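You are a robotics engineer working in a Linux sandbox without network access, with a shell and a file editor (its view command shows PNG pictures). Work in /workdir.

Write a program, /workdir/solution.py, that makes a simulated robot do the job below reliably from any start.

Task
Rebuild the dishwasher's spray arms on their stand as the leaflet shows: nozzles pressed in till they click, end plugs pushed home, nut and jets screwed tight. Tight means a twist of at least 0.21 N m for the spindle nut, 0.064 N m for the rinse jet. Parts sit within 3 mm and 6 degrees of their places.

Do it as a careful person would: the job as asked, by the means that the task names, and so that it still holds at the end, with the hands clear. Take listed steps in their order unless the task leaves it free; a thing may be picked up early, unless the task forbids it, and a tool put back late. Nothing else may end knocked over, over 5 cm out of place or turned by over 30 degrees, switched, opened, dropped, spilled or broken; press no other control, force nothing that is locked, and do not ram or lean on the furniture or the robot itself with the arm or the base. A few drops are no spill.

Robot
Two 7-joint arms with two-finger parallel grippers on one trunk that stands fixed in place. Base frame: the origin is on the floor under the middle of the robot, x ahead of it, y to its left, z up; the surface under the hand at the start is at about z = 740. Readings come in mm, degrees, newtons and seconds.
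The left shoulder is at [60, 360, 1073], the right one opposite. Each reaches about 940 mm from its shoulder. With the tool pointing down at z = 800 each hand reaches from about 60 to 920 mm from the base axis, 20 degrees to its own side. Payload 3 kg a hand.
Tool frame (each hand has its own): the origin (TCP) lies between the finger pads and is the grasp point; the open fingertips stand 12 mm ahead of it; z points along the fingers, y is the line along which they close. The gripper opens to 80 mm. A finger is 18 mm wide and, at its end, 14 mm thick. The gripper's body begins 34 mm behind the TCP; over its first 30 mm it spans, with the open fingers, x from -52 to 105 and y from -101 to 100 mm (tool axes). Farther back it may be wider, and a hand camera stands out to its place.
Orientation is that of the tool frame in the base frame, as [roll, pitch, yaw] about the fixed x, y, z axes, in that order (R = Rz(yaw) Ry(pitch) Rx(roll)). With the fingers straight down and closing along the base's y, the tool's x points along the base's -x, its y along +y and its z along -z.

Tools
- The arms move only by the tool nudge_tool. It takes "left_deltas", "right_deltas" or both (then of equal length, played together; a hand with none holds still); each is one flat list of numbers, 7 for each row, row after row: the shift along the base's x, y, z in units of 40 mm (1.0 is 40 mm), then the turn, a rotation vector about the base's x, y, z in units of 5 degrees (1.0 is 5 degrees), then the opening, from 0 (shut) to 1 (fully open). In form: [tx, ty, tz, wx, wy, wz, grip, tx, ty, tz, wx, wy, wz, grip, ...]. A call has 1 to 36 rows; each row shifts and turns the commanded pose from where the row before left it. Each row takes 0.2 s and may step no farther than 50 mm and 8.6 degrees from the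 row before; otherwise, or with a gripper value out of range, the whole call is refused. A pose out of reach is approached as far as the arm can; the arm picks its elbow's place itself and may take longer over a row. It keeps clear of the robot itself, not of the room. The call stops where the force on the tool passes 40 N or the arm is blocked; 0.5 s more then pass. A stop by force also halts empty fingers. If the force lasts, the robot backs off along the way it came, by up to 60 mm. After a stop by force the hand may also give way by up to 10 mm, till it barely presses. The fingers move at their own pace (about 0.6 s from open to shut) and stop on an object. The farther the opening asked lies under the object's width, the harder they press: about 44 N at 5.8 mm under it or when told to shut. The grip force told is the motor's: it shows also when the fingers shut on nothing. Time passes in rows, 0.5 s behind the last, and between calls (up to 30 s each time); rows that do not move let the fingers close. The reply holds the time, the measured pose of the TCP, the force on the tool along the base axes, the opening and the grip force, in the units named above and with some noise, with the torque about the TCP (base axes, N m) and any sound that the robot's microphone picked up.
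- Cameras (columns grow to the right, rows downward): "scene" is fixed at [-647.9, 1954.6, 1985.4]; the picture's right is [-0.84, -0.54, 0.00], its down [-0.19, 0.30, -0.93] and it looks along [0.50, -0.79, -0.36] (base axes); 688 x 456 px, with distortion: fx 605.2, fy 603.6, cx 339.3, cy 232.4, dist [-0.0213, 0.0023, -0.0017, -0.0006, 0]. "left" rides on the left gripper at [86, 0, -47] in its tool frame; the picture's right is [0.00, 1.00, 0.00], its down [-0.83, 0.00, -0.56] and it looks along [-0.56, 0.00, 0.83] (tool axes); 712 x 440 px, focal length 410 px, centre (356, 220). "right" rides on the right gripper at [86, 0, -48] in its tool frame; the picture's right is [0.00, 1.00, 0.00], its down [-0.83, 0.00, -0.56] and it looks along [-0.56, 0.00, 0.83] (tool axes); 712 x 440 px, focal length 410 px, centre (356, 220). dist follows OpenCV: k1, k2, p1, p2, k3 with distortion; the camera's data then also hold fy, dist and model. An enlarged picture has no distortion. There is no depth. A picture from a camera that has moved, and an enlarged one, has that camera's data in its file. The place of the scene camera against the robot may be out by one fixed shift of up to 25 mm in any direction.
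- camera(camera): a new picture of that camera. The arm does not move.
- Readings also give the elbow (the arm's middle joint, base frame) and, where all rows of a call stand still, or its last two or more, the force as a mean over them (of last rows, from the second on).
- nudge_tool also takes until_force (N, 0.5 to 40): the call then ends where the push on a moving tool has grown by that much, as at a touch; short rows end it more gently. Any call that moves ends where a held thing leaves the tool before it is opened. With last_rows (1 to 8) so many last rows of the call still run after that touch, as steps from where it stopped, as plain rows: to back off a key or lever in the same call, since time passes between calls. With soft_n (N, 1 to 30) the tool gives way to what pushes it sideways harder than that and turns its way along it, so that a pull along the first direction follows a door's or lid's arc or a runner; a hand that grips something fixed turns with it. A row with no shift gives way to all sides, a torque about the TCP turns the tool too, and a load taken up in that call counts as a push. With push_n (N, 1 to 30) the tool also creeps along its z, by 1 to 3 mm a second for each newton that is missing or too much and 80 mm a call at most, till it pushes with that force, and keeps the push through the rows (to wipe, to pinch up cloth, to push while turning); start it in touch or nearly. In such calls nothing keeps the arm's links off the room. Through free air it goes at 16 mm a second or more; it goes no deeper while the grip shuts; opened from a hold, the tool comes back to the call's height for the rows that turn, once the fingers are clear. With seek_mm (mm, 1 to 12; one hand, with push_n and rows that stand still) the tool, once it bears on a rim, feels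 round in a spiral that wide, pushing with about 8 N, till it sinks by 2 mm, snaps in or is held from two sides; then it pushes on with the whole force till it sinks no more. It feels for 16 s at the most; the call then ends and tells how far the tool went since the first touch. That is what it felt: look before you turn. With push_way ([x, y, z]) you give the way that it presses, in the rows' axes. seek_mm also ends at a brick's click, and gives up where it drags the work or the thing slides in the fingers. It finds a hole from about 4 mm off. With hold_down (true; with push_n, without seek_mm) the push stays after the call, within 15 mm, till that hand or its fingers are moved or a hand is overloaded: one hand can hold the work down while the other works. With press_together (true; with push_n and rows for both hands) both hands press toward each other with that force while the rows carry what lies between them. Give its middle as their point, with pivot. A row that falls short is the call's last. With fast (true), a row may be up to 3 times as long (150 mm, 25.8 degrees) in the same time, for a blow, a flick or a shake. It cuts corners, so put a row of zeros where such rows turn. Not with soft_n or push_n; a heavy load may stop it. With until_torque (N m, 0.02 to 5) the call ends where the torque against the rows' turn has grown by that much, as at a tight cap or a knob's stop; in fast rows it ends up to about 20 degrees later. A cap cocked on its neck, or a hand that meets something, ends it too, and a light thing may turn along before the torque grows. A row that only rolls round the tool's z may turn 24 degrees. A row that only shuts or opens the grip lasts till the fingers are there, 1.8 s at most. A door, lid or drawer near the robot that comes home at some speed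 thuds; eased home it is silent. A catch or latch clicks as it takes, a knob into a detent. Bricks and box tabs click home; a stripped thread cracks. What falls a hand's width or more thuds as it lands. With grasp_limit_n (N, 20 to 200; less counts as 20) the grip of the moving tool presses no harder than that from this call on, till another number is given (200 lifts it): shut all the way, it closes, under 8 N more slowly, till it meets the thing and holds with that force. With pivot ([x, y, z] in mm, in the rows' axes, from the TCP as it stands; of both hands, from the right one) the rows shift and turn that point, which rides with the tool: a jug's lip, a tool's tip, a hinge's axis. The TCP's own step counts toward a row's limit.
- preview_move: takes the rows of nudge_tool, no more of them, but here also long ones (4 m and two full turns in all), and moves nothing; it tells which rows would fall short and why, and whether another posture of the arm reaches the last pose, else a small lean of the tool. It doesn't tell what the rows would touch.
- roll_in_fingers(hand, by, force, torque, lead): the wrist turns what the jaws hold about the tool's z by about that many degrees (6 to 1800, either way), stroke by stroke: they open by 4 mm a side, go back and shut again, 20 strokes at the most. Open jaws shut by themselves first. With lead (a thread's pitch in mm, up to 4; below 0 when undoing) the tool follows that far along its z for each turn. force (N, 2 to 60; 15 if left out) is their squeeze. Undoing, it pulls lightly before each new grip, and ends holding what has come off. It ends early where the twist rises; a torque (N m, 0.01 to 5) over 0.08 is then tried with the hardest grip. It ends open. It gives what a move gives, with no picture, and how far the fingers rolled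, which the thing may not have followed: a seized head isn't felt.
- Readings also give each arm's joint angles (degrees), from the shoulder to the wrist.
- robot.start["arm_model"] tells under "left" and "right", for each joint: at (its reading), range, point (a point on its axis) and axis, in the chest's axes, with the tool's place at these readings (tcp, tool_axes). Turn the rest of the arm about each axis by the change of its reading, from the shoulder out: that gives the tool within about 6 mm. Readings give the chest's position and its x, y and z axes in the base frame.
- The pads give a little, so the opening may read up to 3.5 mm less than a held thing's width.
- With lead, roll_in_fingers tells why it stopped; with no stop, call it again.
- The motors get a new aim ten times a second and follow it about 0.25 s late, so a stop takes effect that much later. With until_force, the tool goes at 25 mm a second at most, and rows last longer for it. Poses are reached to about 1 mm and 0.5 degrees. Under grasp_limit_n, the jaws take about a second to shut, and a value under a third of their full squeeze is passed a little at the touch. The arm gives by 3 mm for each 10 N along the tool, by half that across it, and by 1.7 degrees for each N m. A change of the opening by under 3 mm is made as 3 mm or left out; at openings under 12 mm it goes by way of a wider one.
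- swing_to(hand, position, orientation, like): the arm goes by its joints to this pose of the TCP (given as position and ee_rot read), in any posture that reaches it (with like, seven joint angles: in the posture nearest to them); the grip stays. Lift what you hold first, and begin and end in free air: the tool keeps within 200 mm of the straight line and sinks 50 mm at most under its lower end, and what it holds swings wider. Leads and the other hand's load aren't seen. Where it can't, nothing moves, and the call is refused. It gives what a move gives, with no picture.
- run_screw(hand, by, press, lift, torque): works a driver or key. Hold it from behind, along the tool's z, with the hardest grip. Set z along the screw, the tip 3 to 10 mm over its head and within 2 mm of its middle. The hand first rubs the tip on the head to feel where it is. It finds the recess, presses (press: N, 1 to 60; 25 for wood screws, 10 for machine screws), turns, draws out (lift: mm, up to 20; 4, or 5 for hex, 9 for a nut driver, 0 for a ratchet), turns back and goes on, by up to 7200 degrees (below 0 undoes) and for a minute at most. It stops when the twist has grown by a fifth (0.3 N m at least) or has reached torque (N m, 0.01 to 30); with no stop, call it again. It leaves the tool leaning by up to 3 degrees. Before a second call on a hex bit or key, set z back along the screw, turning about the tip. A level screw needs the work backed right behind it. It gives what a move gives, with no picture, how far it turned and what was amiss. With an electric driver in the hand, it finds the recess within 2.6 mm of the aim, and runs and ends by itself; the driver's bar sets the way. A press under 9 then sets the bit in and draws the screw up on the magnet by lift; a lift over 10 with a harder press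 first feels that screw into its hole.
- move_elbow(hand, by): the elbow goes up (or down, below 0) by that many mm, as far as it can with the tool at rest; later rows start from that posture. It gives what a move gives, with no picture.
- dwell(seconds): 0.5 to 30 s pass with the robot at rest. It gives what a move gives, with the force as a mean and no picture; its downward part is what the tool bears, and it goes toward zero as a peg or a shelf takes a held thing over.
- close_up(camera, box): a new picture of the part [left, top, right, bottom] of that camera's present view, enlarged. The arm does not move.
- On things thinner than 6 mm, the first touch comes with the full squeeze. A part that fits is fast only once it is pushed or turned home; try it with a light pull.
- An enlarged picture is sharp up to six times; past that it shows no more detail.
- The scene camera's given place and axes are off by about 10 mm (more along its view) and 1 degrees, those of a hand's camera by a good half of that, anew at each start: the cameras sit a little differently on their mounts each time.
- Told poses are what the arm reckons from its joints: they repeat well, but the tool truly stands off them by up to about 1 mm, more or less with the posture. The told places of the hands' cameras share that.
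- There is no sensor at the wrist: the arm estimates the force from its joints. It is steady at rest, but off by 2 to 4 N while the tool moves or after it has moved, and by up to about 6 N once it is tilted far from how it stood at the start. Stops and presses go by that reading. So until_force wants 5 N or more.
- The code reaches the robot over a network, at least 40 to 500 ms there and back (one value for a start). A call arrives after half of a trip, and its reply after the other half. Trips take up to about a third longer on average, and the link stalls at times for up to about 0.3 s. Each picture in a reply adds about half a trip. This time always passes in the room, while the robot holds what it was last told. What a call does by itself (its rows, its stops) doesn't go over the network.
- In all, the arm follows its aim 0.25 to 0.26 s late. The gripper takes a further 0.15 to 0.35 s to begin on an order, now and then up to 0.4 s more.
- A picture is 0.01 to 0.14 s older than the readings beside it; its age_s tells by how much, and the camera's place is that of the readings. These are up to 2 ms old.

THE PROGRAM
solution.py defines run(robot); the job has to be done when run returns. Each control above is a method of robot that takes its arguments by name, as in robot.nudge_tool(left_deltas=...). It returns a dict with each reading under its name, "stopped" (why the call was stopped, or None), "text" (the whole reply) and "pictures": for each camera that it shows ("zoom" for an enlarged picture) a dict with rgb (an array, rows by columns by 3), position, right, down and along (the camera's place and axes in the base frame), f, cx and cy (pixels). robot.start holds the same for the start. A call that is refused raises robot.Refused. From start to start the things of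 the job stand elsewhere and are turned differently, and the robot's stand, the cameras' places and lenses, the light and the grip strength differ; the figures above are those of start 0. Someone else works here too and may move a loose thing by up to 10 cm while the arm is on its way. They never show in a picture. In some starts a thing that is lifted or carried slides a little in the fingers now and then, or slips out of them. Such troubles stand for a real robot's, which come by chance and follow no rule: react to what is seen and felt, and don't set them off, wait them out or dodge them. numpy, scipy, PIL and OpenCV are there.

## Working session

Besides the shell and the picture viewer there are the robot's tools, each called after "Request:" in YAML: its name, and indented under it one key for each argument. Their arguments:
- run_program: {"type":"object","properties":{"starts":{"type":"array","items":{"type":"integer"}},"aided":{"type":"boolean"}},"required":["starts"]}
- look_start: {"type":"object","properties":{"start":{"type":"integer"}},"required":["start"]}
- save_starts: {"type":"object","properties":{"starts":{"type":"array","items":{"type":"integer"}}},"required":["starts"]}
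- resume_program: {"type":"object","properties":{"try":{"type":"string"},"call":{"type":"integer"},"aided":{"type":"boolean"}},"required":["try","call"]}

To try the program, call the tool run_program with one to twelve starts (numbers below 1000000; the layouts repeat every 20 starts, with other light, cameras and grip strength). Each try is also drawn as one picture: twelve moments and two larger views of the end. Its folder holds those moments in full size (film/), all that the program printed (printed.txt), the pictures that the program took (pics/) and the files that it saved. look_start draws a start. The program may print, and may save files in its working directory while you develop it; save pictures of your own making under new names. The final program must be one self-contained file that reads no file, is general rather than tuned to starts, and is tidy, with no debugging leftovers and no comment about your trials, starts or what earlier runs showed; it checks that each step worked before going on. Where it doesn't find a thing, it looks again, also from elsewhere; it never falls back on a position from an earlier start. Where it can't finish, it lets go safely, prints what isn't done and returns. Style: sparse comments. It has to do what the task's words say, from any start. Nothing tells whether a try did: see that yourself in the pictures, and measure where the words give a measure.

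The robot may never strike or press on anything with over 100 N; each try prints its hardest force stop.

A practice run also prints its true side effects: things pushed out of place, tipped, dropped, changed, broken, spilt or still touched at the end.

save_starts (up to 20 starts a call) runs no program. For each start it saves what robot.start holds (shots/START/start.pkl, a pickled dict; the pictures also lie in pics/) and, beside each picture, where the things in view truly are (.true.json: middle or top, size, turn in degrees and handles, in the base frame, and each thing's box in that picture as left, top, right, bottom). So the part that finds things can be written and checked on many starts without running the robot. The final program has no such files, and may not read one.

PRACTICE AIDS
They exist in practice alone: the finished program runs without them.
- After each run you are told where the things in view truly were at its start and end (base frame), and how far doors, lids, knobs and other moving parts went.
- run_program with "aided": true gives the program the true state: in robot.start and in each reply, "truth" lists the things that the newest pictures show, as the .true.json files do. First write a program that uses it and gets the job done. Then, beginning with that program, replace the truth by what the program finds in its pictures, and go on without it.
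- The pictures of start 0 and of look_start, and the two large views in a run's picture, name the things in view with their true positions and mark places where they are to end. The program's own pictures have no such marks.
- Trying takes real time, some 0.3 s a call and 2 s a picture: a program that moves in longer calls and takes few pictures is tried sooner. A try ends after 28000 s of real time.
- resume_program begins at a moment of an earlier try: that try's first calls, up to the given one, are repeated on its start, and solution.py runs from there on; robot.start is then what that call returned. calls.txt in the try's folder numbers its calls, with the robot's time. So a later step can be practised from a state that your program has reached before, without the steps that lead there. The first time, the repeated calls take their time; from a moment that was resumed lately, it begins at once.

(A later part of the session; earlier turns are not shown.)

```bash
cd /workdir; W=330 dev/lg 027_start16 215 | grep -v "sight.*board\|preview_move\|hyp" | awk '{n=substr($1,2)+0} n<=245' | cut -c1-260 | head -24; echo; W=200 dev/lg 027_start18 415 | grep -v "sight.*board\|preview_move\|hyp" | awk '{n=substr($1,2)+0} n<=490' | head -60
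```

```text
[215 439s] sight 215 red nozzle [-1.5  -0.57 -0.    0.    0.    0.  ] 0.45
[215 439s] sight 215 blue nozzle [ -0.45  -6.64  -0.01  -0.     0.   -84.21] 0.64
[216 439s] sight 216 blue nozzle [-0.33 -0.03  0.01 -0.    0.    1.56] 0.74
[220 449s]   . nudge_tool {'right_deltas': 7, 'until_force': 9} [282.6, 285.9, 753.2] [-179.9, 0.5, 135.5] F[0.4, 0.6, -0.6] T[-0.02, -0.01, 0.07] w22.6 g0.0 q[77, 50, -6, 92, 7, 38, 111]
[225 455s] grip blue nozzle 15.8 17.0 [-0.01 -0.13 -0.26 -0.28 -0.14  0.14]
[228 461s] TROUBLE the right arm did not get through (stopped in row 12 (right hand): the force on the tool passed its limit at 46 N (the readings are from after the stop); the commanded pose is now the measured one)
[233 475s]   . nudge_tool {'right_deltas': 15, 'until_force': 5} [282.2, 286.5, 752.5] [-179.8, 0.1, 135.5] F[0.0, 1.8, 0.1] T[-0.11, 0.06, -0.01] w15.5 g23.3 q[80, 51, -11, 92, 13, 39, 108] stops so far: 1, the hardest at 46 N stopped in row 13 (right hand): 
[233 475s] laid [-0.11 -0.03 -1.86 -0.21  0.07  0.14] [0.  1.8 0.1]
[237 482s]   . nudge_tool {'right_deltas': 21} [282.2, 286.4, 816.1] [180.0, 0.1, 135.4] F[0.2, 0.9, -1.0] T[-0.03, 0.12, -0.08] w22.6 g0.0 q[69, 43, 3, 95, -3, 43, 117] right hand out of reach, approached as far as the arm can: row 6 (row 6: the arm would mee
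[237 482s] plan blue nozzle right 7.8 final [288.01 280.91 748.51] [135.  38.] [368.26 -37.16 792.03] [-73. -52.] [ 7.24 -0.   14.21] 17.0 7.0
[238 482s] plan blue nozzle right 10.4 final [288.01 280.91 748.51] [135.  45.] [368.26 -37.16 792.03] [-73. -45.] [-6.05  0.   15.08] 17.0 7.0
[239 482s] plan blue nozzle right 8.9 RELAY [288.01 280.91 748.51] [135.  -0.] [460.  140.  748.5] [30. -0.] [-5.85  0.    5.5 ] 17.0 3.0
[243 496s] sight 243 red nozzle [ 2.07  3.9  -0.04  0.    0.    0.  ] 0.56
[243 496s] sight 243 blue nozzle [-2.28 -2.51 -0.02 -0.    0.    0.09] 0.64
[244 496s] sight 244 blue nozzle [-0.1  -0.01 -0.12 -0.    0.    0.16] 0.75

[417 726s] over [ 0.04  0.13 -0.27 -0.09  0.29 -0.07] [-0.9  2.3  1.4]
[418 729s]   . nudge_tool {'left_deltas': 15, 'until_force': 6} [506.0, -190.6, 790.8] [-179.8, -7.9, 73.2] F[-0.1, -0.7, 0.4] T[0.0, -0.07, -0.08] w34.9 g42.5 q[35, 55, 23, 79, -31, 57, -38] stopped 
[418 729s] advance 1 6 True 8.7 [-0.1 -0.7  0.4] False
[420 734s]   . nudge_tool {'left_deltas': 4, 'push_n': 9, 'push_way': [0.2857253100417637, 0.958307102260895, 0.002923175981730225], 'seek_mm': 3} [506.4, -184.8, 789.4] [-179.7, -7.2, 73.0] F[-0.5, -
[421 735s]   . nudge_tool {'left_deltas': 2, 'until_force': 6} [506.0, -184.4, 789.6] [-179.7, -7.1, 72.9] F[-0.9, -5.4, 0.0] T[0.03, 0.04, 0.02] w34.9 g42.9 q[34, 54, 24, 82, -31, 55, -39]
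[421 735s] advance 1 6 False 2.9 [-0.9 -5.4  0. ] False
[422 738s]   . nudge_tool {'left_deltas': 13, 'until_force': 11} [508.1, -177.0, 790.0] [-179.7, -6.8, 72.8] F[-2.3, 0.5, -1.1] T[-0.17, -0.17, 0.15] w34.9 g42.8 q[33, 53, 24, 83, -31, 54, -39] stoppe
[422 738s] advance -10 11 True -4.8 [-2.3  0.5 -1.1] False
[426 742s] sight 426 wash arm [ 2.89  9.16  0.21 -0.    0.   -0.57] 0.7
[427 742s] inspect 427 end plug [-1.15 -5.72 -0.1  -0.61  0.42 -0.58] 5.8 0.63
[427 742s] TRUTH [('spray arm stand', [554.0, -24.0, 793.0], -107.0, 0), ('steel wash arm', [555.0, -24.0, 788.0], -107.0, 0), ('arm end plug', [511.0, -171.0, 781.0], -107.0, 170), ('arm end plug', [
[431 756s] sight 431 stand [-0.69  8.09  0.07 -0.   -0.    0.53] 0.72
[432 756s] sight 432 wash arm [-0.76 -7.39 -0.06  0.   -0.    0.01] 0.72
[433 756s] inspect 433 end plug [-3.22 -9.45 -0.2  -0.02  0.05 -0.11] 10.0 0.43
[433 756s] plan end plug right 1.2 final [ 506.4  -185.11  782.53] [73.  7.] [ 509.26 -175.55  782.56] [73.  7.] [-3.87  0.    2.47] 36 7.0
[437 762s] sight 437 stand [-0.2  -0.03  0.05  0.   -0.   -0.07] 0.86
[437 762s] sight 437 wash arm [-0.08  0.06  0.04 -0.    0.   -0.01] 0.76
[440 768s]   . nudge_tool {'right_deltas': 6, 'until_force': 9} [506.4, -181.9, 786.4] [179.7, -7.3, -106.7] F[-0.1, 0.4, -1.0] T[-0.04, 0.07, 0.09] w49.9 g0.0 q[-48, 58, 67, 130, -76, 61, -2]
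[445 774s] grip end plug 35.3 36 [-0.32 -0.54 -0.71  0.   -0.1   0.09]
[446 776s]   . nudge_tool {'right_deltas': 8, 'until_force': 6} [507.0, -181.1, 786.1] [179.7, -7.3, -106.7] F[-0.6, -0.8, -0.5] T[-0.13, -0.08, 0.01] w35.3 g42.6 q[-47, 58, 67, 130, -76, 61, -2] stop
[446 776s] advance 1 6 True 7.8 [-0.6 -0.8 -0.5] False
[448 787s]   . nudge_tool {'right_deltas': 4, 'push_n': 9, 'push_way': [0.28770379962698667, 0.9577149778103707, 0.00292317598173022], 'seek_mm': 3} [505.1, -175.6, 792.8] [-179.9, -8.3, -106.6] F[-4.
[449 788s]   . nudge_tool {'right_deltas': 2, 'until_force': 6} [505.4, -175.1, 792.8] [-179.9, -8.4, -106.9] F[-3.9, -11.3, -1.9] T[-0.47, 0.2, 0.15] w35.3 g42.7 q[-46, 56, 67, 130, -74, 61, -1]
[449 788s] advance 1 6 False 2.5 [ -3.9 -11.3  -1.9] False
[450 791s]   . nudge_tool {'right_deltas': 13, 'until_force': 11} [509.4, -163.9, 792.2] [-179.9, -8.5, -106.9] F[-3.8, -13.5, -2.5] T[-0.45, 0.25, 0.14] w35.3 g42.2 q[-44, 56, 67, 128, -74, 62, -1]
[450 791s] advance -10 11 False -9.3 [ -3.8 -13.5  -2.5] False
[450 791s] TROUBLE the end plug did not go home
[455 802s]   . swing_to {'hand': 'right', 'position': [480.0, -380.0, 1050.0], 'orientation': [180, 0, 180], 'like': [-7.293979294794306, -20.636535485494267, 4.393537095866112, 143.71734531689867, 1.
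[457 805s] sight 457 stand [ 0.92  6.96  0.06 -0.    0.   -0.69] 0.44
[458 805s] sight 458 wash arm [ 0.84  5.22 -0.03 -0.   -0.    0.39] 0.72
[459 805s] inspect 459 end plug [-1.39 -3.7  -0.13  0.14  0.17 -0.24] 3.9 0.58
[459 805s] plan end plug right 1.1 final [ 508.56 -166.8   782.67] [73.  7.] [ 509.72 -163.03  782.68] [73.  7.] [-3.87  0.    2.47] 36 7.0
[463 812s] sight 463 stand [ 1.33  3.58  0.06  0.   -0.   -0.09] 0.84
[463 812s] sight 463 wash arm [-1.26 -3.73  0.02  0.    0.   -0.09] 0.75
[465 816s]   . nudge_tool {'right_deltas': 7, 'until_force': 9} [509.7, -164.2, 786.0] [179.9, -7.3, -107.4] F[-1.1, 0.4, 1.2] T[-0.11, 0.16, 0.13] w50.0 g0.1 q[2, 26, 20, 133, -29, 30, -26]
[470 823s] grip end plug 35.3 36 [ 0.5   0.57  0.17  0.03 -0.01  0.02]
[471 824s]   . nudge_tool {'right_deltas': 3, 'until_force': 6} [510.2, -162.4, 786.7] [179.8, -7.4, -107.4] F[-1.0, -3.5, 0.2] T[0.12, 0.0, 0.2] w35.3 g43.4 q[3, 26, 20, 133, -29, 30, -26]
[471 824s] advance 1 6 False 2.3 [-1.  -3.5  0.2] False
[472 827s]   . nudge_tool {'right_deltas': 13, 'until_force': 11} [510.9, -160.5, 787.0] [179.8, -8.0, -107.5] F[-0.1, -2.2, 1.1] T[-0.21, 0.07, 0.03] w35.3 g42.6 q[3, 26, 20, 132, -29, 31, -25] stopp
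[472 827s] advance -10 11 True 0.3 [-0.1 -2.2  1.1] False
[476 830s] sight 476 wash arm [ 0.03  0.26  0.06  0.   -0.   -0.07] 0.86
[477 830s] inspect 477 end plug [ 0.34 -0.57 -0.29 -0.61  0.46 -0.11] 0.4 0.58
[477 830s] TRUTH [('spray arm stand', [556.0, -13.0, 793.0], -107.0, 0), ('steel wash arm', [557.0, -11.0, 788.0], -107.0, 0), ('arm end plug', [514.0, -149.0, 783.0], -107.0, 177), ('arm end plug', [
[479 835s] sight 479 stand [ 0.11  0.04 -0.07 -0.    0.    0.12] 0.79
[479 835s] sight 479 wash arm [ 0.38 -0.18 -0.1  -0.   -0.   -0.02] 0.73
[480 835s] centre [-0.64 -1.6  -0.  ] -0.26104570529935245
[480 835s] TRUTH [('spray arm stand', [556.0, -13.0, 793.0], -107.0, 0), ('steel wash arm', [557.0, -11.0, 788.0], -107.0, 0)]
[480 835s] plan wash arm right 1.0 final [557.07 -10.78 774.12] [73.  7.] [556.44 -12.39 773.82] [73.  7.] [33.42  0.   12.22] 36 7.0
[484 840s] sight 484 stand [-0.38 -0.6  -0.01  0.    0.   -0.01] 0.76
[484 840s] sight 484 wash arm [-0.01  0.38 -0.18  0.    0.   -0.03] 0.67
[487 846s]   . nudge_tool {'right_deltas': 7, 'until_force': 9} [567.3, 20.9, 786.2] [179.8, -7.0, -107.1] F[-0.7, -0.9, 0.7] T[-0.04, 0.01, 0.06] w50.0 g0.3 q[15, 45, 25, 100, -30, 48, -16]
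[489 849s] grip wash arm 35.8 36 [ 0.25 -0.19  0.15 -0.12  0.19  0.08]
```

```bash
cd /workdir; wc -l src/*.py; cat src/a_geom.py src/b_parts.py
```

```text
   246 src/a_geom.py
   179 src/b_parts.py
   316 src/c_fit.py
   197 src/d_arm.py
   143 src/e_site.py
   243 src/f_plan.py
   177 src/g_crew.py
   554 src/h_job.py
  2055 total
"""Rebuilds the dishwasher's spray arms on their stand with two arms and their hand cameras."""
import itertools
import re

import cv2
import numpy as np
from scipy.optimize import least_squares
from scipy.spatial.transform import Rotation

EX, EY, EZ = np.eye(3)
DOWN = np.diag([-1.0, 1.0, -1.0])


# ---------------------------------------------------------------- geometry

def vec(*v):
    return np.array(v, float)


def norm(v):
    return float(np.linalg.norm(v))


def unit(v):
    v = np.asarray(v, float)
    return v / np.maximum(np.linalg.norm(v, axis=-1, keepdims=True), 1e-9)


def turn(w):
    return Rotation.from_rotvec(np.asarray(w, float), degrees=True).as_matrix()


def turn_of(R):
    return Rotation.from_matrix(R).as_rotvec(degrees=True)


def rx(a):
    return turn(EX * a)


def ry(a):
    return turn(EY * a)


def rz(a):
    return turn(EZ * a)


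def wrap(a, period=360.0):
    return (a + period / 2) % period - period / 2


def heading(v):
    return float(np.degrees(np.arctan2(v[1], v[0])))


def angle(a, b):
    return float(np.degrees(np.arccos(np.clip(unit(a) @ unit(b), -1, 1))))


def swing(a, b):
    """The smallest rotation that takes direction a to b."""
    axis = np.cross(a, b)
    if norm(axis) < 1e-9:
        axis = np.cross(a, EX if abs(unit(a)[0]) < 0.9 else EY)
    return turn(unit(axis) * angle(a, b))


class Pose:
    def __init__(self, p=(0, 0, 0), R=None):
        self.p = np.array(p, float)
        self.R = np.eye(3) if R is None else np.array(R, float)

    def __matmul__(self, other):
        return Pose(self(other.p), self.R @ other.R)

    def __call__(self, points):
        return np.asarray(points, float) @ self.R.T + self.p

    def inv(self):
        return Pose(-self.R.T @ self.p, self.R.T)

    def shifted(self, d):
        return Pose(self.p + d, self.R)

    def nudged(self, x):
        return Pose(self.p + x[:3], turn(x[3:]) @ self.R)

    def turned(self, R, about):
        return Pose(about + R @ (self.p - about), R @ self.R)

    def spun(self, yaw, own_point):
        return self.turned(rz(yaw), self(own_point))

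    def toward(self, other, share):
        return self.nudged(share * self.gap(other))

    def gap(self, other):
        return np.r_[other.p - self.p, turn_of(other.R @ self.R.T)]

    @property
    def yaw(self):
        return heading(self.R[:, 0])


class Shape:
    """A rigid body as convex solids (they hide things) and the edges that a picture shows."""

    def __init__(self):
        self.solids, self.lines, self.rings, self.cones = [], [], [], []
        self.hulls = []

    def _solid(self, normals, offsets, hull):
        self.solids.append((np.array(normals, float), np.array(offsets, float)))
        self.hulls.append(np.array(hull, float))
        self.cloud = np.vstack(self.hulls)
        self.middle = (self.cloud.min(0) + self.cloud.max(0)) / 2
        self.radius = np.linalg.norm(self.cloud - self.middle, axis=1).max()

    def line(self, a, b, n1=EZ, n2=EZ, fillet=0.0):
        self.lines.append((vec(*a), vec(*b), vec(*n1), vec(*n2), fillet))
        return self

    def loop(self, points):
        for a, b in zip(points, points[1:] + points[:1]):
            self.line(a, b)
        return self

    def ring(self, radius, z, at=(0, 0)):
        self.rings.append((vec(*at, z), radius))
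        return self

    def box(self, size, z, at=(0, 0), fillet=0.0, edges='tsb'):
        """A block standing on height z; edges picks its top, side and bottom edges."""
        half = vec(*size) / 2
        mid = vec(*at, z + half[2])
        normals = np.r_[np.eye(3), -np.eye(3)]
        core, hull = half - fillet, []
        for k, i, j in ((0, 1, 2), (1, 0, 2), (2, 0, 1)):
            for si, sj in itertools.product((-1, 1), repeat=2):
                n1, n2, along = si * np.eye(3)[i], sj * np.eye(3)[j], np.eye(3)[k]
                c = mid + n1 * core[i] + n2 * core[j]
                hull += list(c + (n1 + n2) * fillet + np.outer(np.linspace(-1, 1, 2 + int(half[k] / 4)), along * half))
                if ('s' if k == 2 else 't' if sj > 0 else 'b') in edges:
                    self.line(c - along * core, c + along * core, n1, n2, fillet)
        self._solid(normals, np.r_[half, half] + normals @ mid - 0.35 * fillet, hull)
        return self

    def lathe(self, profile, faint=()):
        """A convex round body from (radius, z) pairs, bottom to top; faint rims are not looked for."""
        a = np.arange(24) * np.pi / 12
        around = np.c_[np.cos(a), np.sin(a), 0 * a]
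        normals, offsets = [-EZ, EZ], [-profile[0][1], profile[-1][1]]
        for (r0, z0), (r1, z1) in zip(profile, profile[1:]):
            n = unit(around * (z1 - z0) + EZ * (r0 - r1))
            normals += list(n)
            offsets += list(np.sum(n * (around * r0 * 0.985 + EZ * z0), 1))
            self.cones.append((r0, z0, r1, z1))
        self._solid(normals, offsets, np.vstack([around[::2] * r + EZ * z for r, z in profile]))
        for k, (r, z) in enumerate(profile):
            if k not in faint:
                self.ring(r, z)
        return self

    def hexagon(self, flats, z0, z1):
        sides = np.array([rz(60 * k) @ EX for k in range(6)])
        tips = [rz(30) @ n * flats / np.sqrt(3) for n in sides]
        self._solid(np.r_[sides, [-EZ, EZ]], [flats / 2] * 6 + [-z0, z1],
                    [t + EZ * z for t in tips for z in (z0, z1)])
        for z in (z0, z1):
            self.loop([t + EZ * z for t in tips])
        for t in tips:
            self.line(t + EZ * z0, t + EZ * z1)
        return self

    def heights(self, pose, xy):
        """The top of the placed shape over each (x, y); minus infinity beside it."""
        top = np.full(len(xy), -np.inf)
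        for normals, offsets in self.solids:
            n = normals @ pose.R.T
            rise = np.where(np.abs(n[:, 2]) < 1e-6, 1e-6, n[:, 2])
            z = (offsets + n @ pose.p - xy @ n[:, :2].T) / rise
            upper, lower = z[:, rise > 0].min(1), z[:, rise < 0].max(1)
            top = np.where(upper > lower, np.maximum(top, upper), top)
        return top

    def hides(self, eye, points, margin=0.08):
        hidden = np.zeros(len(points), bool)
        for normals, offsets in self.solids:
            out = normals @ eye - offsets + margin
            rate = (points - eye) @ normals.T
            t = -out / np.where(np.abs(rate) < 1e-9, 1e-9, rate)
            enter = np.where(rate < 0, t, 0).max(1)
            leave = np.where(rate >= 0, t, 1).min(1)
            hidden |= np.maximum(enter, 0) < np.minimum(leave, 1)
        return hidden

    def edges(self, eye, step, wanted=None):
        """Points and tangents of the edges that can be seen from eye, in the shape's frame."""
        points, tangents = [], []

        def straight(a, b):
            n = max(1, int(min(norm(b - a) / step, 400)))
            points.append(a + np.outer((np.arange(n) + 1) / (n + 1), b - a))
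            tangents.append(np.tile(unit(b - a), (n, 1)))

        for a, b, n1, n2, fillet in self.lines:
            out = n1 * 0
            if fillet:
                f1, f2 = n1 @ (eye - a), n2 @ (eye - a)
                out = fillet * unit(n1 + n2 if f1 * f2 > 0 else n1 * abs(f2) + n2 * abs(f1))
            straight(a + out, b + out)
        for centre, r in self.rings:
            n = int(np.clip(6.28 * r / step, 10, 90))
            a = np.arange(n) * 2 * np.pi / n
            points.append(centre + r * np.c_[np.cos(a), np.sin(a), 0 * a])
            tangents.append(np.c_[-np.sin(a), np.cos(a), 0 * a])
        for r0, z0, r1, z1 in self.cones:
            c = (r0 + (r1 - r0) * (eye[2] - z0) / (z1 - z0)) / max(norm(eye[:2]), 1e-6)
            if abs(c) < 0.95 and z1 - z0 > 0.8 * step:
                for side in (-1, 1):
                    a = np.arctan2(eye[1], eye[0]) + side * np.arccos(c)
                    way = vec(np.cos(a), np.sin(a), 0)
                    straight(way * r0 + EZ * z0, way * r1 + EZ * z1)
        points, tangents = np.vstack(points), np.vstack(tangents)
        seen = wanted(points) if wanted else np.ones(len(points), bool)
        seen[seen] = ~self.hides(eye, points[seen])
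        return points[seen], tangents[seen]


class Group:
    """A shape with others fixed on it, to be looked for as one."""

    def __init__(self, body, riders):
        self.members = [(body, Pose())] + riders
        self.cloud, self.middle, self.radius = body.cloud, body.middle, body.radius

    def edges(self, eye, step, wanted):
        points, tangents = [], []
        for shape, pose in self.members:
            p, t = shape.edges(pose.inv()(eye), step, lambda q: wanted(pose(q)))
            points.append(pose(p))
            tangents.append(t @ pose.R.T)
        points, tangents = np.vstack(points), np.vstack(tangents)
        seen = ~np.any([shape.hides(pose.inv()(eye), pose.inv()(points)) for shape, pose in self.members], 0)
        return points[seen], tangents[seen]
# ---------------------------------------------------------------- the things (mm)

TABLE = 740.0
BOARD_TOP = 20.0
PLATE_TOP = 10.0
BOSS_TOP = 30.0
SPINDLE_TOP = 107.0
WASH_HOLES = {'blue': (-82, -48, 48, 82), 'red': (-116, 116)}
WASH_END = 145.0
RINSE_HOLES = (-92, 92)
MOUNT = Pose((85.8, 0, -47.5), ry(-34.23) @ rz(90))


def rectangle(x, y, z):
    return [(x / 2, y / 2, z), (-x / 2, y / 2, z), (-x / 2, -y / 2, z), (x / 2, -y / 2, z)]


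def stand_shape():
    s = Shape().box((260, 110, PLATE_TOP), 0, fillet=1.5, edges='t')
    s.lathe([(19.75, PLATE_TOP), (19.75, BOSS_TOP - 1), (19.2, BOSS_TOP - 0.4)], faint=[2])
    s.lathe([(4.9, BOSS_TOP), (4.9, SPINDLE_TOP - 0.9), (4.2, SPINDLE_TOP - 0.2)], faint=[0, 1])
    for x in (-100, 100):
        s.box((9.8, 51.8, 23.5), PLATE_TOP, (x, 0), 0.6, 's')
        for k in (-1, 1):
            s.box((9.8, 4.6, 11.5), 33.5, (x, k * 23.6), 0.6, 't')
            s.line((x + k * 4.3, -17, 32.9), (x + k * 4.3, 17, 32.9), k * EX, EZ, 0.6)
    return s


def wash_shape():
    s = Shape().box((2 * WASH_END, 36, 18), 0).box((36, 36, 10), 18, edges='ts').loop(rectangle(20.6, 20.6, 28))
    for x in WASH_HOLES['blue'] + WASH_HOLES['red']:
        s.ring(4.5, 18, (x, 0))
    for x in (-WASH_END, WASH_END):
        s.loop([(x, 15, 15), (x, -15, 15), (x, -15, 3), (x, 15, 3)])
    return s


def rinse_shape():
    s = Shape().box((220, 18, 12), 0).box((31.8, 31.8, 16), 0).ring(5.7, 16)
    for x in RINSE_HOLES:
        s.ring(4, 12, (x, 0))
    return s


def coupling_shape():
    s = Shape().box((19.7, 19.7, 10), 0, fillet=1, edges='sb').box((32, 32, 10), 10, fillet=1, edges='tb')
    return s.box((19.7, 19.7, 10), 20, fillet=1, edges='ts').ring(5.6, 0).ring(5.6, 30)


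def leaflet_shape():
    """A tent card; its printed face looks along -x."""
    s = Shape()
    face = [vec(-96.5, -210, 0), vec(-96.5, 210, 0), vec(0, 210, 265), vec(0, -210, 265)]
    slopes = unit([(-265, 0, 96.5), (265, 0, 96.5)])
    rim = [a + (b - a) * t for a, b in zip(face, face[1:] + face[:1]) for t in np.linspace(0, 1, 20)]
    s._solid(np.r_[slopes, [EY, -EY, -EZ]], [slopes[0, 2] * 265] * 2 + [210, 210, 0], rim)
    return s.loop(face).line(face[0], face[1]).line(face[0], face[1])


def finger_shape(width):
    s = Shape()
    for k in (-1, 1):
        y = k * width / 2
        s.box((17.5, 14, 17.5), -5.5, (0, y + k * 7), edges='')
        s.box((20, 17, 28.5), -34, (0, y + k * 16.5), edges='')
        s.line((8.75, y + k * 9, -3), (8.75, y + k * 9, 8))
        s.line((8.75, y + k * 13.8, -2), (8.75, y + k * 13.8, 8))
        s.line((8.75, y + k * 1.5, -5.5), (8.75, y + k * 7, -5.5))
        s.line((5.25, y + k * 1.5, 8.5), (5.25, y + k * 11, 8.5), EX, EZ, 3.5)
    return s


def skin(size, at, step):
    """Points on a block's faces."""
    points = np.stack(np.meshgrid(*[np.linspace(-s / 2, s / 2, 2 + int(s / step)) for s in size]), -1).reshape(-1, 3)
    return points[(np.abs(points) > vec(*size) / 2 - 0.01).any(1)] + at


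def finger_points(width):
    rim = [(0, 12), (3, 12), (5.5, 12), (7.9, 11), (9, 8.5), (9, 5), (9, 1), (9, -5), (9.5, -12), (10, -20), (10.5, -28)]
    return np.array([(i * x, j * (width / 2 + y), z) for x, z in rim for i in (-1, 1) for j in (-1, 1)
                     for y in np.linspace(0, min(26, 18.5 - 0.375 * z), 5)])


def hand_points():
    wrist = [rz(a) @ vec(r, 0, z) for a in range(0, 360, 12) for r, z in
             ((48, -104), (60, -115), (70, -125), (70, -145), (70, -170), (70, -210), (70, -290))]
    return np.vstack([skin((37, 202, 26), (0, 0, -47), 7), skin((50, 204, 36), (0, 0, -86), 13),
                      skin((22, 32, 36), (-41, 0, -63), 7), skin((20, 26, 36), (86, 0, -65), 7),
                      skin((12, 26, 24), (102, 0, -69), 7), skin((30, 12, 22), (64, 0, -80), 7),
                      skin((26, 12, 14), (36, 0, -85), 7), wrist])


STAND, BOARD, LEAFLET, HAND = stand_shape(), Shape().box((310, 220, 20), 0), leaflet_shape(), hand_points()
LEAFLET_FOOT = Shape().box((40, 420, 0.1), 0, (-76.5, 0), edges='').line((-96.5, -210, 0), (-96.5, 210, 0))
WASH_ARM, RINSE_ARM, COUPLING = wash_shape(), rinse_shape(), coupling_shape()
BUSH = Shape().lathe([(16, 0), (16, 3.9)]).lathe([(9.6, 3.9), (9.6, 16.5), (8.1, 18)]).ring(5.5, 0).ring(5.5, 18)
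RING = Shape().lathe([(14, 0.2), (14, 7.6)]).ring(5.6, 0).ring(5.6, 7.8)
NUT = Shape().lathe([(11, 0), (11, 4)], faint=[1]).lathe([(15.7, 4), (15.7, 15.7)]).ring(5.3, 0).ring(5.3, 15.7)
NOZZLE = Shape().lathe([(2.8, -7), (4.2, -5.5), (4.2, 0)], faint=[1, 2]).lathe([(8.5, 0), (8.5, 11.1), (6, 14)]).ring(2.2, 14.2)
JET = Shape().lathe([(2.8, -6), (3.7, -5), (3.7, 0)], faint=[1, 2]).hexagon(14.7, 0, 11).lathe([(5, 11), (3, 16)])
PLUG = Shape().box((18, 36, 14), 0, fillet=1.6).box((11.4, 29.4, 17.2), 12.8, fillet=1.2, edges='ts')

# The pitch of each thread, the twist that it is tightened with, and the least that will do.
THREADS = {NUT: (1.5, 0.27, 0.225), JET: (1.0, 0.11, 0.08)}

# Colours as log red/green, log blue/green and log brightness: their means, then their spreads.
WOOD = vec(0.275, -0.495, 4.85)
COLOURS = {name: (vec(*c[:3]), vec(*c[3:])) for name, c in dict(
    board=(0.0, -0.11, 5.0, 0.08, 0.1, 0.6), slate=(-0.08, -0.02, 4.4, 0.08, 0.09, 0.7),
    steel=(0.08, -0.14, 4.8, 0.13, 0.16, 0.9), white=(0.05, -0.15, 5.35, 0.12, 0.16, 0.45),
    paper=(0.08, -0.2, 5.1, 0.12, 0.14, 0.5), black=(0.05, -0.11, 3.9, 0.14, 0.16, 0.55),
    yellow=(0.3, -1.2, 4.5, 0.16, 0.35, 0.7), brass=(0.3, -1.05, 4.1, 0.15, 0.25, 0.55),
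    green=(-0.54, -0.5, 4.1, 0.28, 0.25, 0.9), blue=(-0.4, 0.45, 4.4, 0.28, 0.28, 0.9),
    red=(1.1, -0.22, 4.2, 0.42, 0.25, 0.9)).items()}


class Grip:
    """Where the pads may take a part: the closing axis, the width, and the patch (middle, half sizes) between them."""

    def __init__(self, axis, width, middle, half, cost=0.0):
        self.frame = Pose(middle, {'x': rz(90), 'y': np.eye(3), 'z': rx(90)}[axis] if isinstance(axis, str) else axis)
        self.width, self.half, self.cost = width, half, cost


def slanting_grip(shape, slant):
    """A grip over the corners of a lying part: good enough to get it out of a tight place."""
    across = (shape.cloud - shape.middle) @ rx(slant)[:, 1]
    return Grip(rx(slant), round(np.ptp(across)), shape.middle + rx(slant)[:, 1] * (across.min() + across.max()) / 2, (2.5, 2.5), 3.0)


class Kind:
    """A sort of thing. It looks alike in `order` turns about its z, and rests as in `rests` (the usual ways first)."""

    def __init__(self, name, shape, colour, order, rests=(np.eye(3),), grips=(), stem=0.0, lays=()):
        self.name, self.shape, self.colour, self.order, self.grips, self.stem = name, shape, colour, order, grips, stem
        self.rests = [self.resting(R) for R in rests]
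        self.lays = [(self.resting(a), self.resting(b)) for a, b in [(rests[0], rests[0]), *lays]]
        if stem:
            self.rests.insert(0, Pose())
        self.turns = [rz(360 * k / order) for k in range(order)]
        body = max(shape.hulls, key=lambda h: np.ptp(h, axis=0).prod())
        self.core = np.vstack([body.mean(0) + s * (body - body.mean(0)) for s in (0.5, 0.75)])

    def resting(self, R):
        return Pose((0, 0, -(self.shape.cloud @ R[2]).min()), R)

    def rockings(self, pose):
        """The pose, and the ways of resting that differ from it by a slight tilt."""
        ups = [rest.R[2] @ spin for rest in self.rests for spin in self.turns[:2] if self.order < 3]
        tilted = [self.resting(pose.R @ swing(up, pose.R[2])) for up in ups if 5 < angle(up, pose.R[2]) < 20]
        return [pose] + [t.shifted(pose.p - self.resting(pose.R).p) for t in tilted]


UPRIGHT, ON_SIDE, UPSIDE_DOWN = np.eye(3), ry(90), rx(180)
NOZZLE_GRIPS = [Grip('y', 17, (0, 0, 5.5), (0, 5.5)), Grip('z', 21.2, (0, 0, 3.6), (2.5, 2.5))]
NOZZLE_GRIPS += [slanting_grip(NOZZLE, slant) for slant in (22.5, 45, 67.5)]
KINDS = dict(
    stand=Kind('stand', STAND, 'slate', 2),
    board=Kind('board', BOARD, 'board', 2),
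    leaflet=Kind('leaflet', LEAFLET, 'paper', 1),
    bush=Kind('bearing bush', BUSH, 'white', 24, [UPRIGHT, ry(117), UPSIDE_DOWN],
              [Grip('y', 19.2, (0, 0, 10.2), (0, 6.3)), Grip('y', 32, (0, 0, 2), (0, 2))], lays=[(ry(117), ry(117))]),
    wash=Kind('wash arm', WASH_ARM, 'steel', 2, [UPRIGHT, rx(90)],
              [Grip('y', 36, (x, 0, 9), (9, 8)) for x in (0, 33)] + [Grip('z', 18, (30, 0, 9), (9, 16))]),
    blue=Kind('blue nozzle', NOZZLE, 'blue', 24, [ON_SIDE, UPSIDE_DOWN], NOZZLE_GRIPS, stem=7),
    red=Kind('red nozzle', NOZZLE, 'red', 24, [ON_SIDE, UPSIDE_DOWN], NOZZLE_GRIPS, stem=7),
    plug=Kind('end plug', PLUG, 'green', 2, [UPRIGHT, ON_SIDE, ry(103), rx(90)],
              [Grip('y', 36, (0, 0, 7), (7.5, 5.5)), Grip('x', 18, (0, 0, 7), (16, 5.5))], lays=[(ry(60), ON_SIDE)]),
    coupling=Kind('square coupling', COUPLING, 'black', 4, [UPRIGHT, ON_SIDE, ry(59)],
                  [Grip('y', 19.7, (0, 0, 25), (9, 4.5)), Grip('y', 32, (0, 0, 15), (15, 4.5))]),
    rinse=Kind('rinse arm', RINSE_ARM, 'steel', 2, [UPRIGHT, rx(90), UPSIDE_DOWN],
               [Grip('y', 31.8, (0, 0, 8), (14, 7.5)), Grip('z', 16, (0, 0, 8), (14, 14))]),
    ring=Kind('thrust ring', RING, 'yellow', 24, [UPRIGHT, ON_SIDE], [Grip('y', 28, (0, 0, 4), (0, 3.8))]),
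    nut=Kind('spindle nut', NUT, 'steel', 24, [UPRIGHT, ON_SIDE, UPSIDE_DOWN],
             [Grip('y', 31.4, (0, 0, 10), (0, 5.7))], lays=[(ON_SIDE, ON_SIDE)]),
    jet=Kind('rinse jet', JET, 'brass', 6, [ON_SIDE],
             [Grip('x', 14.7, (0, 0, 5.5), (4, 5.5)), Grip('y', 17, (0, 0, 5.5), (0, 5.5))], stem=6))
```

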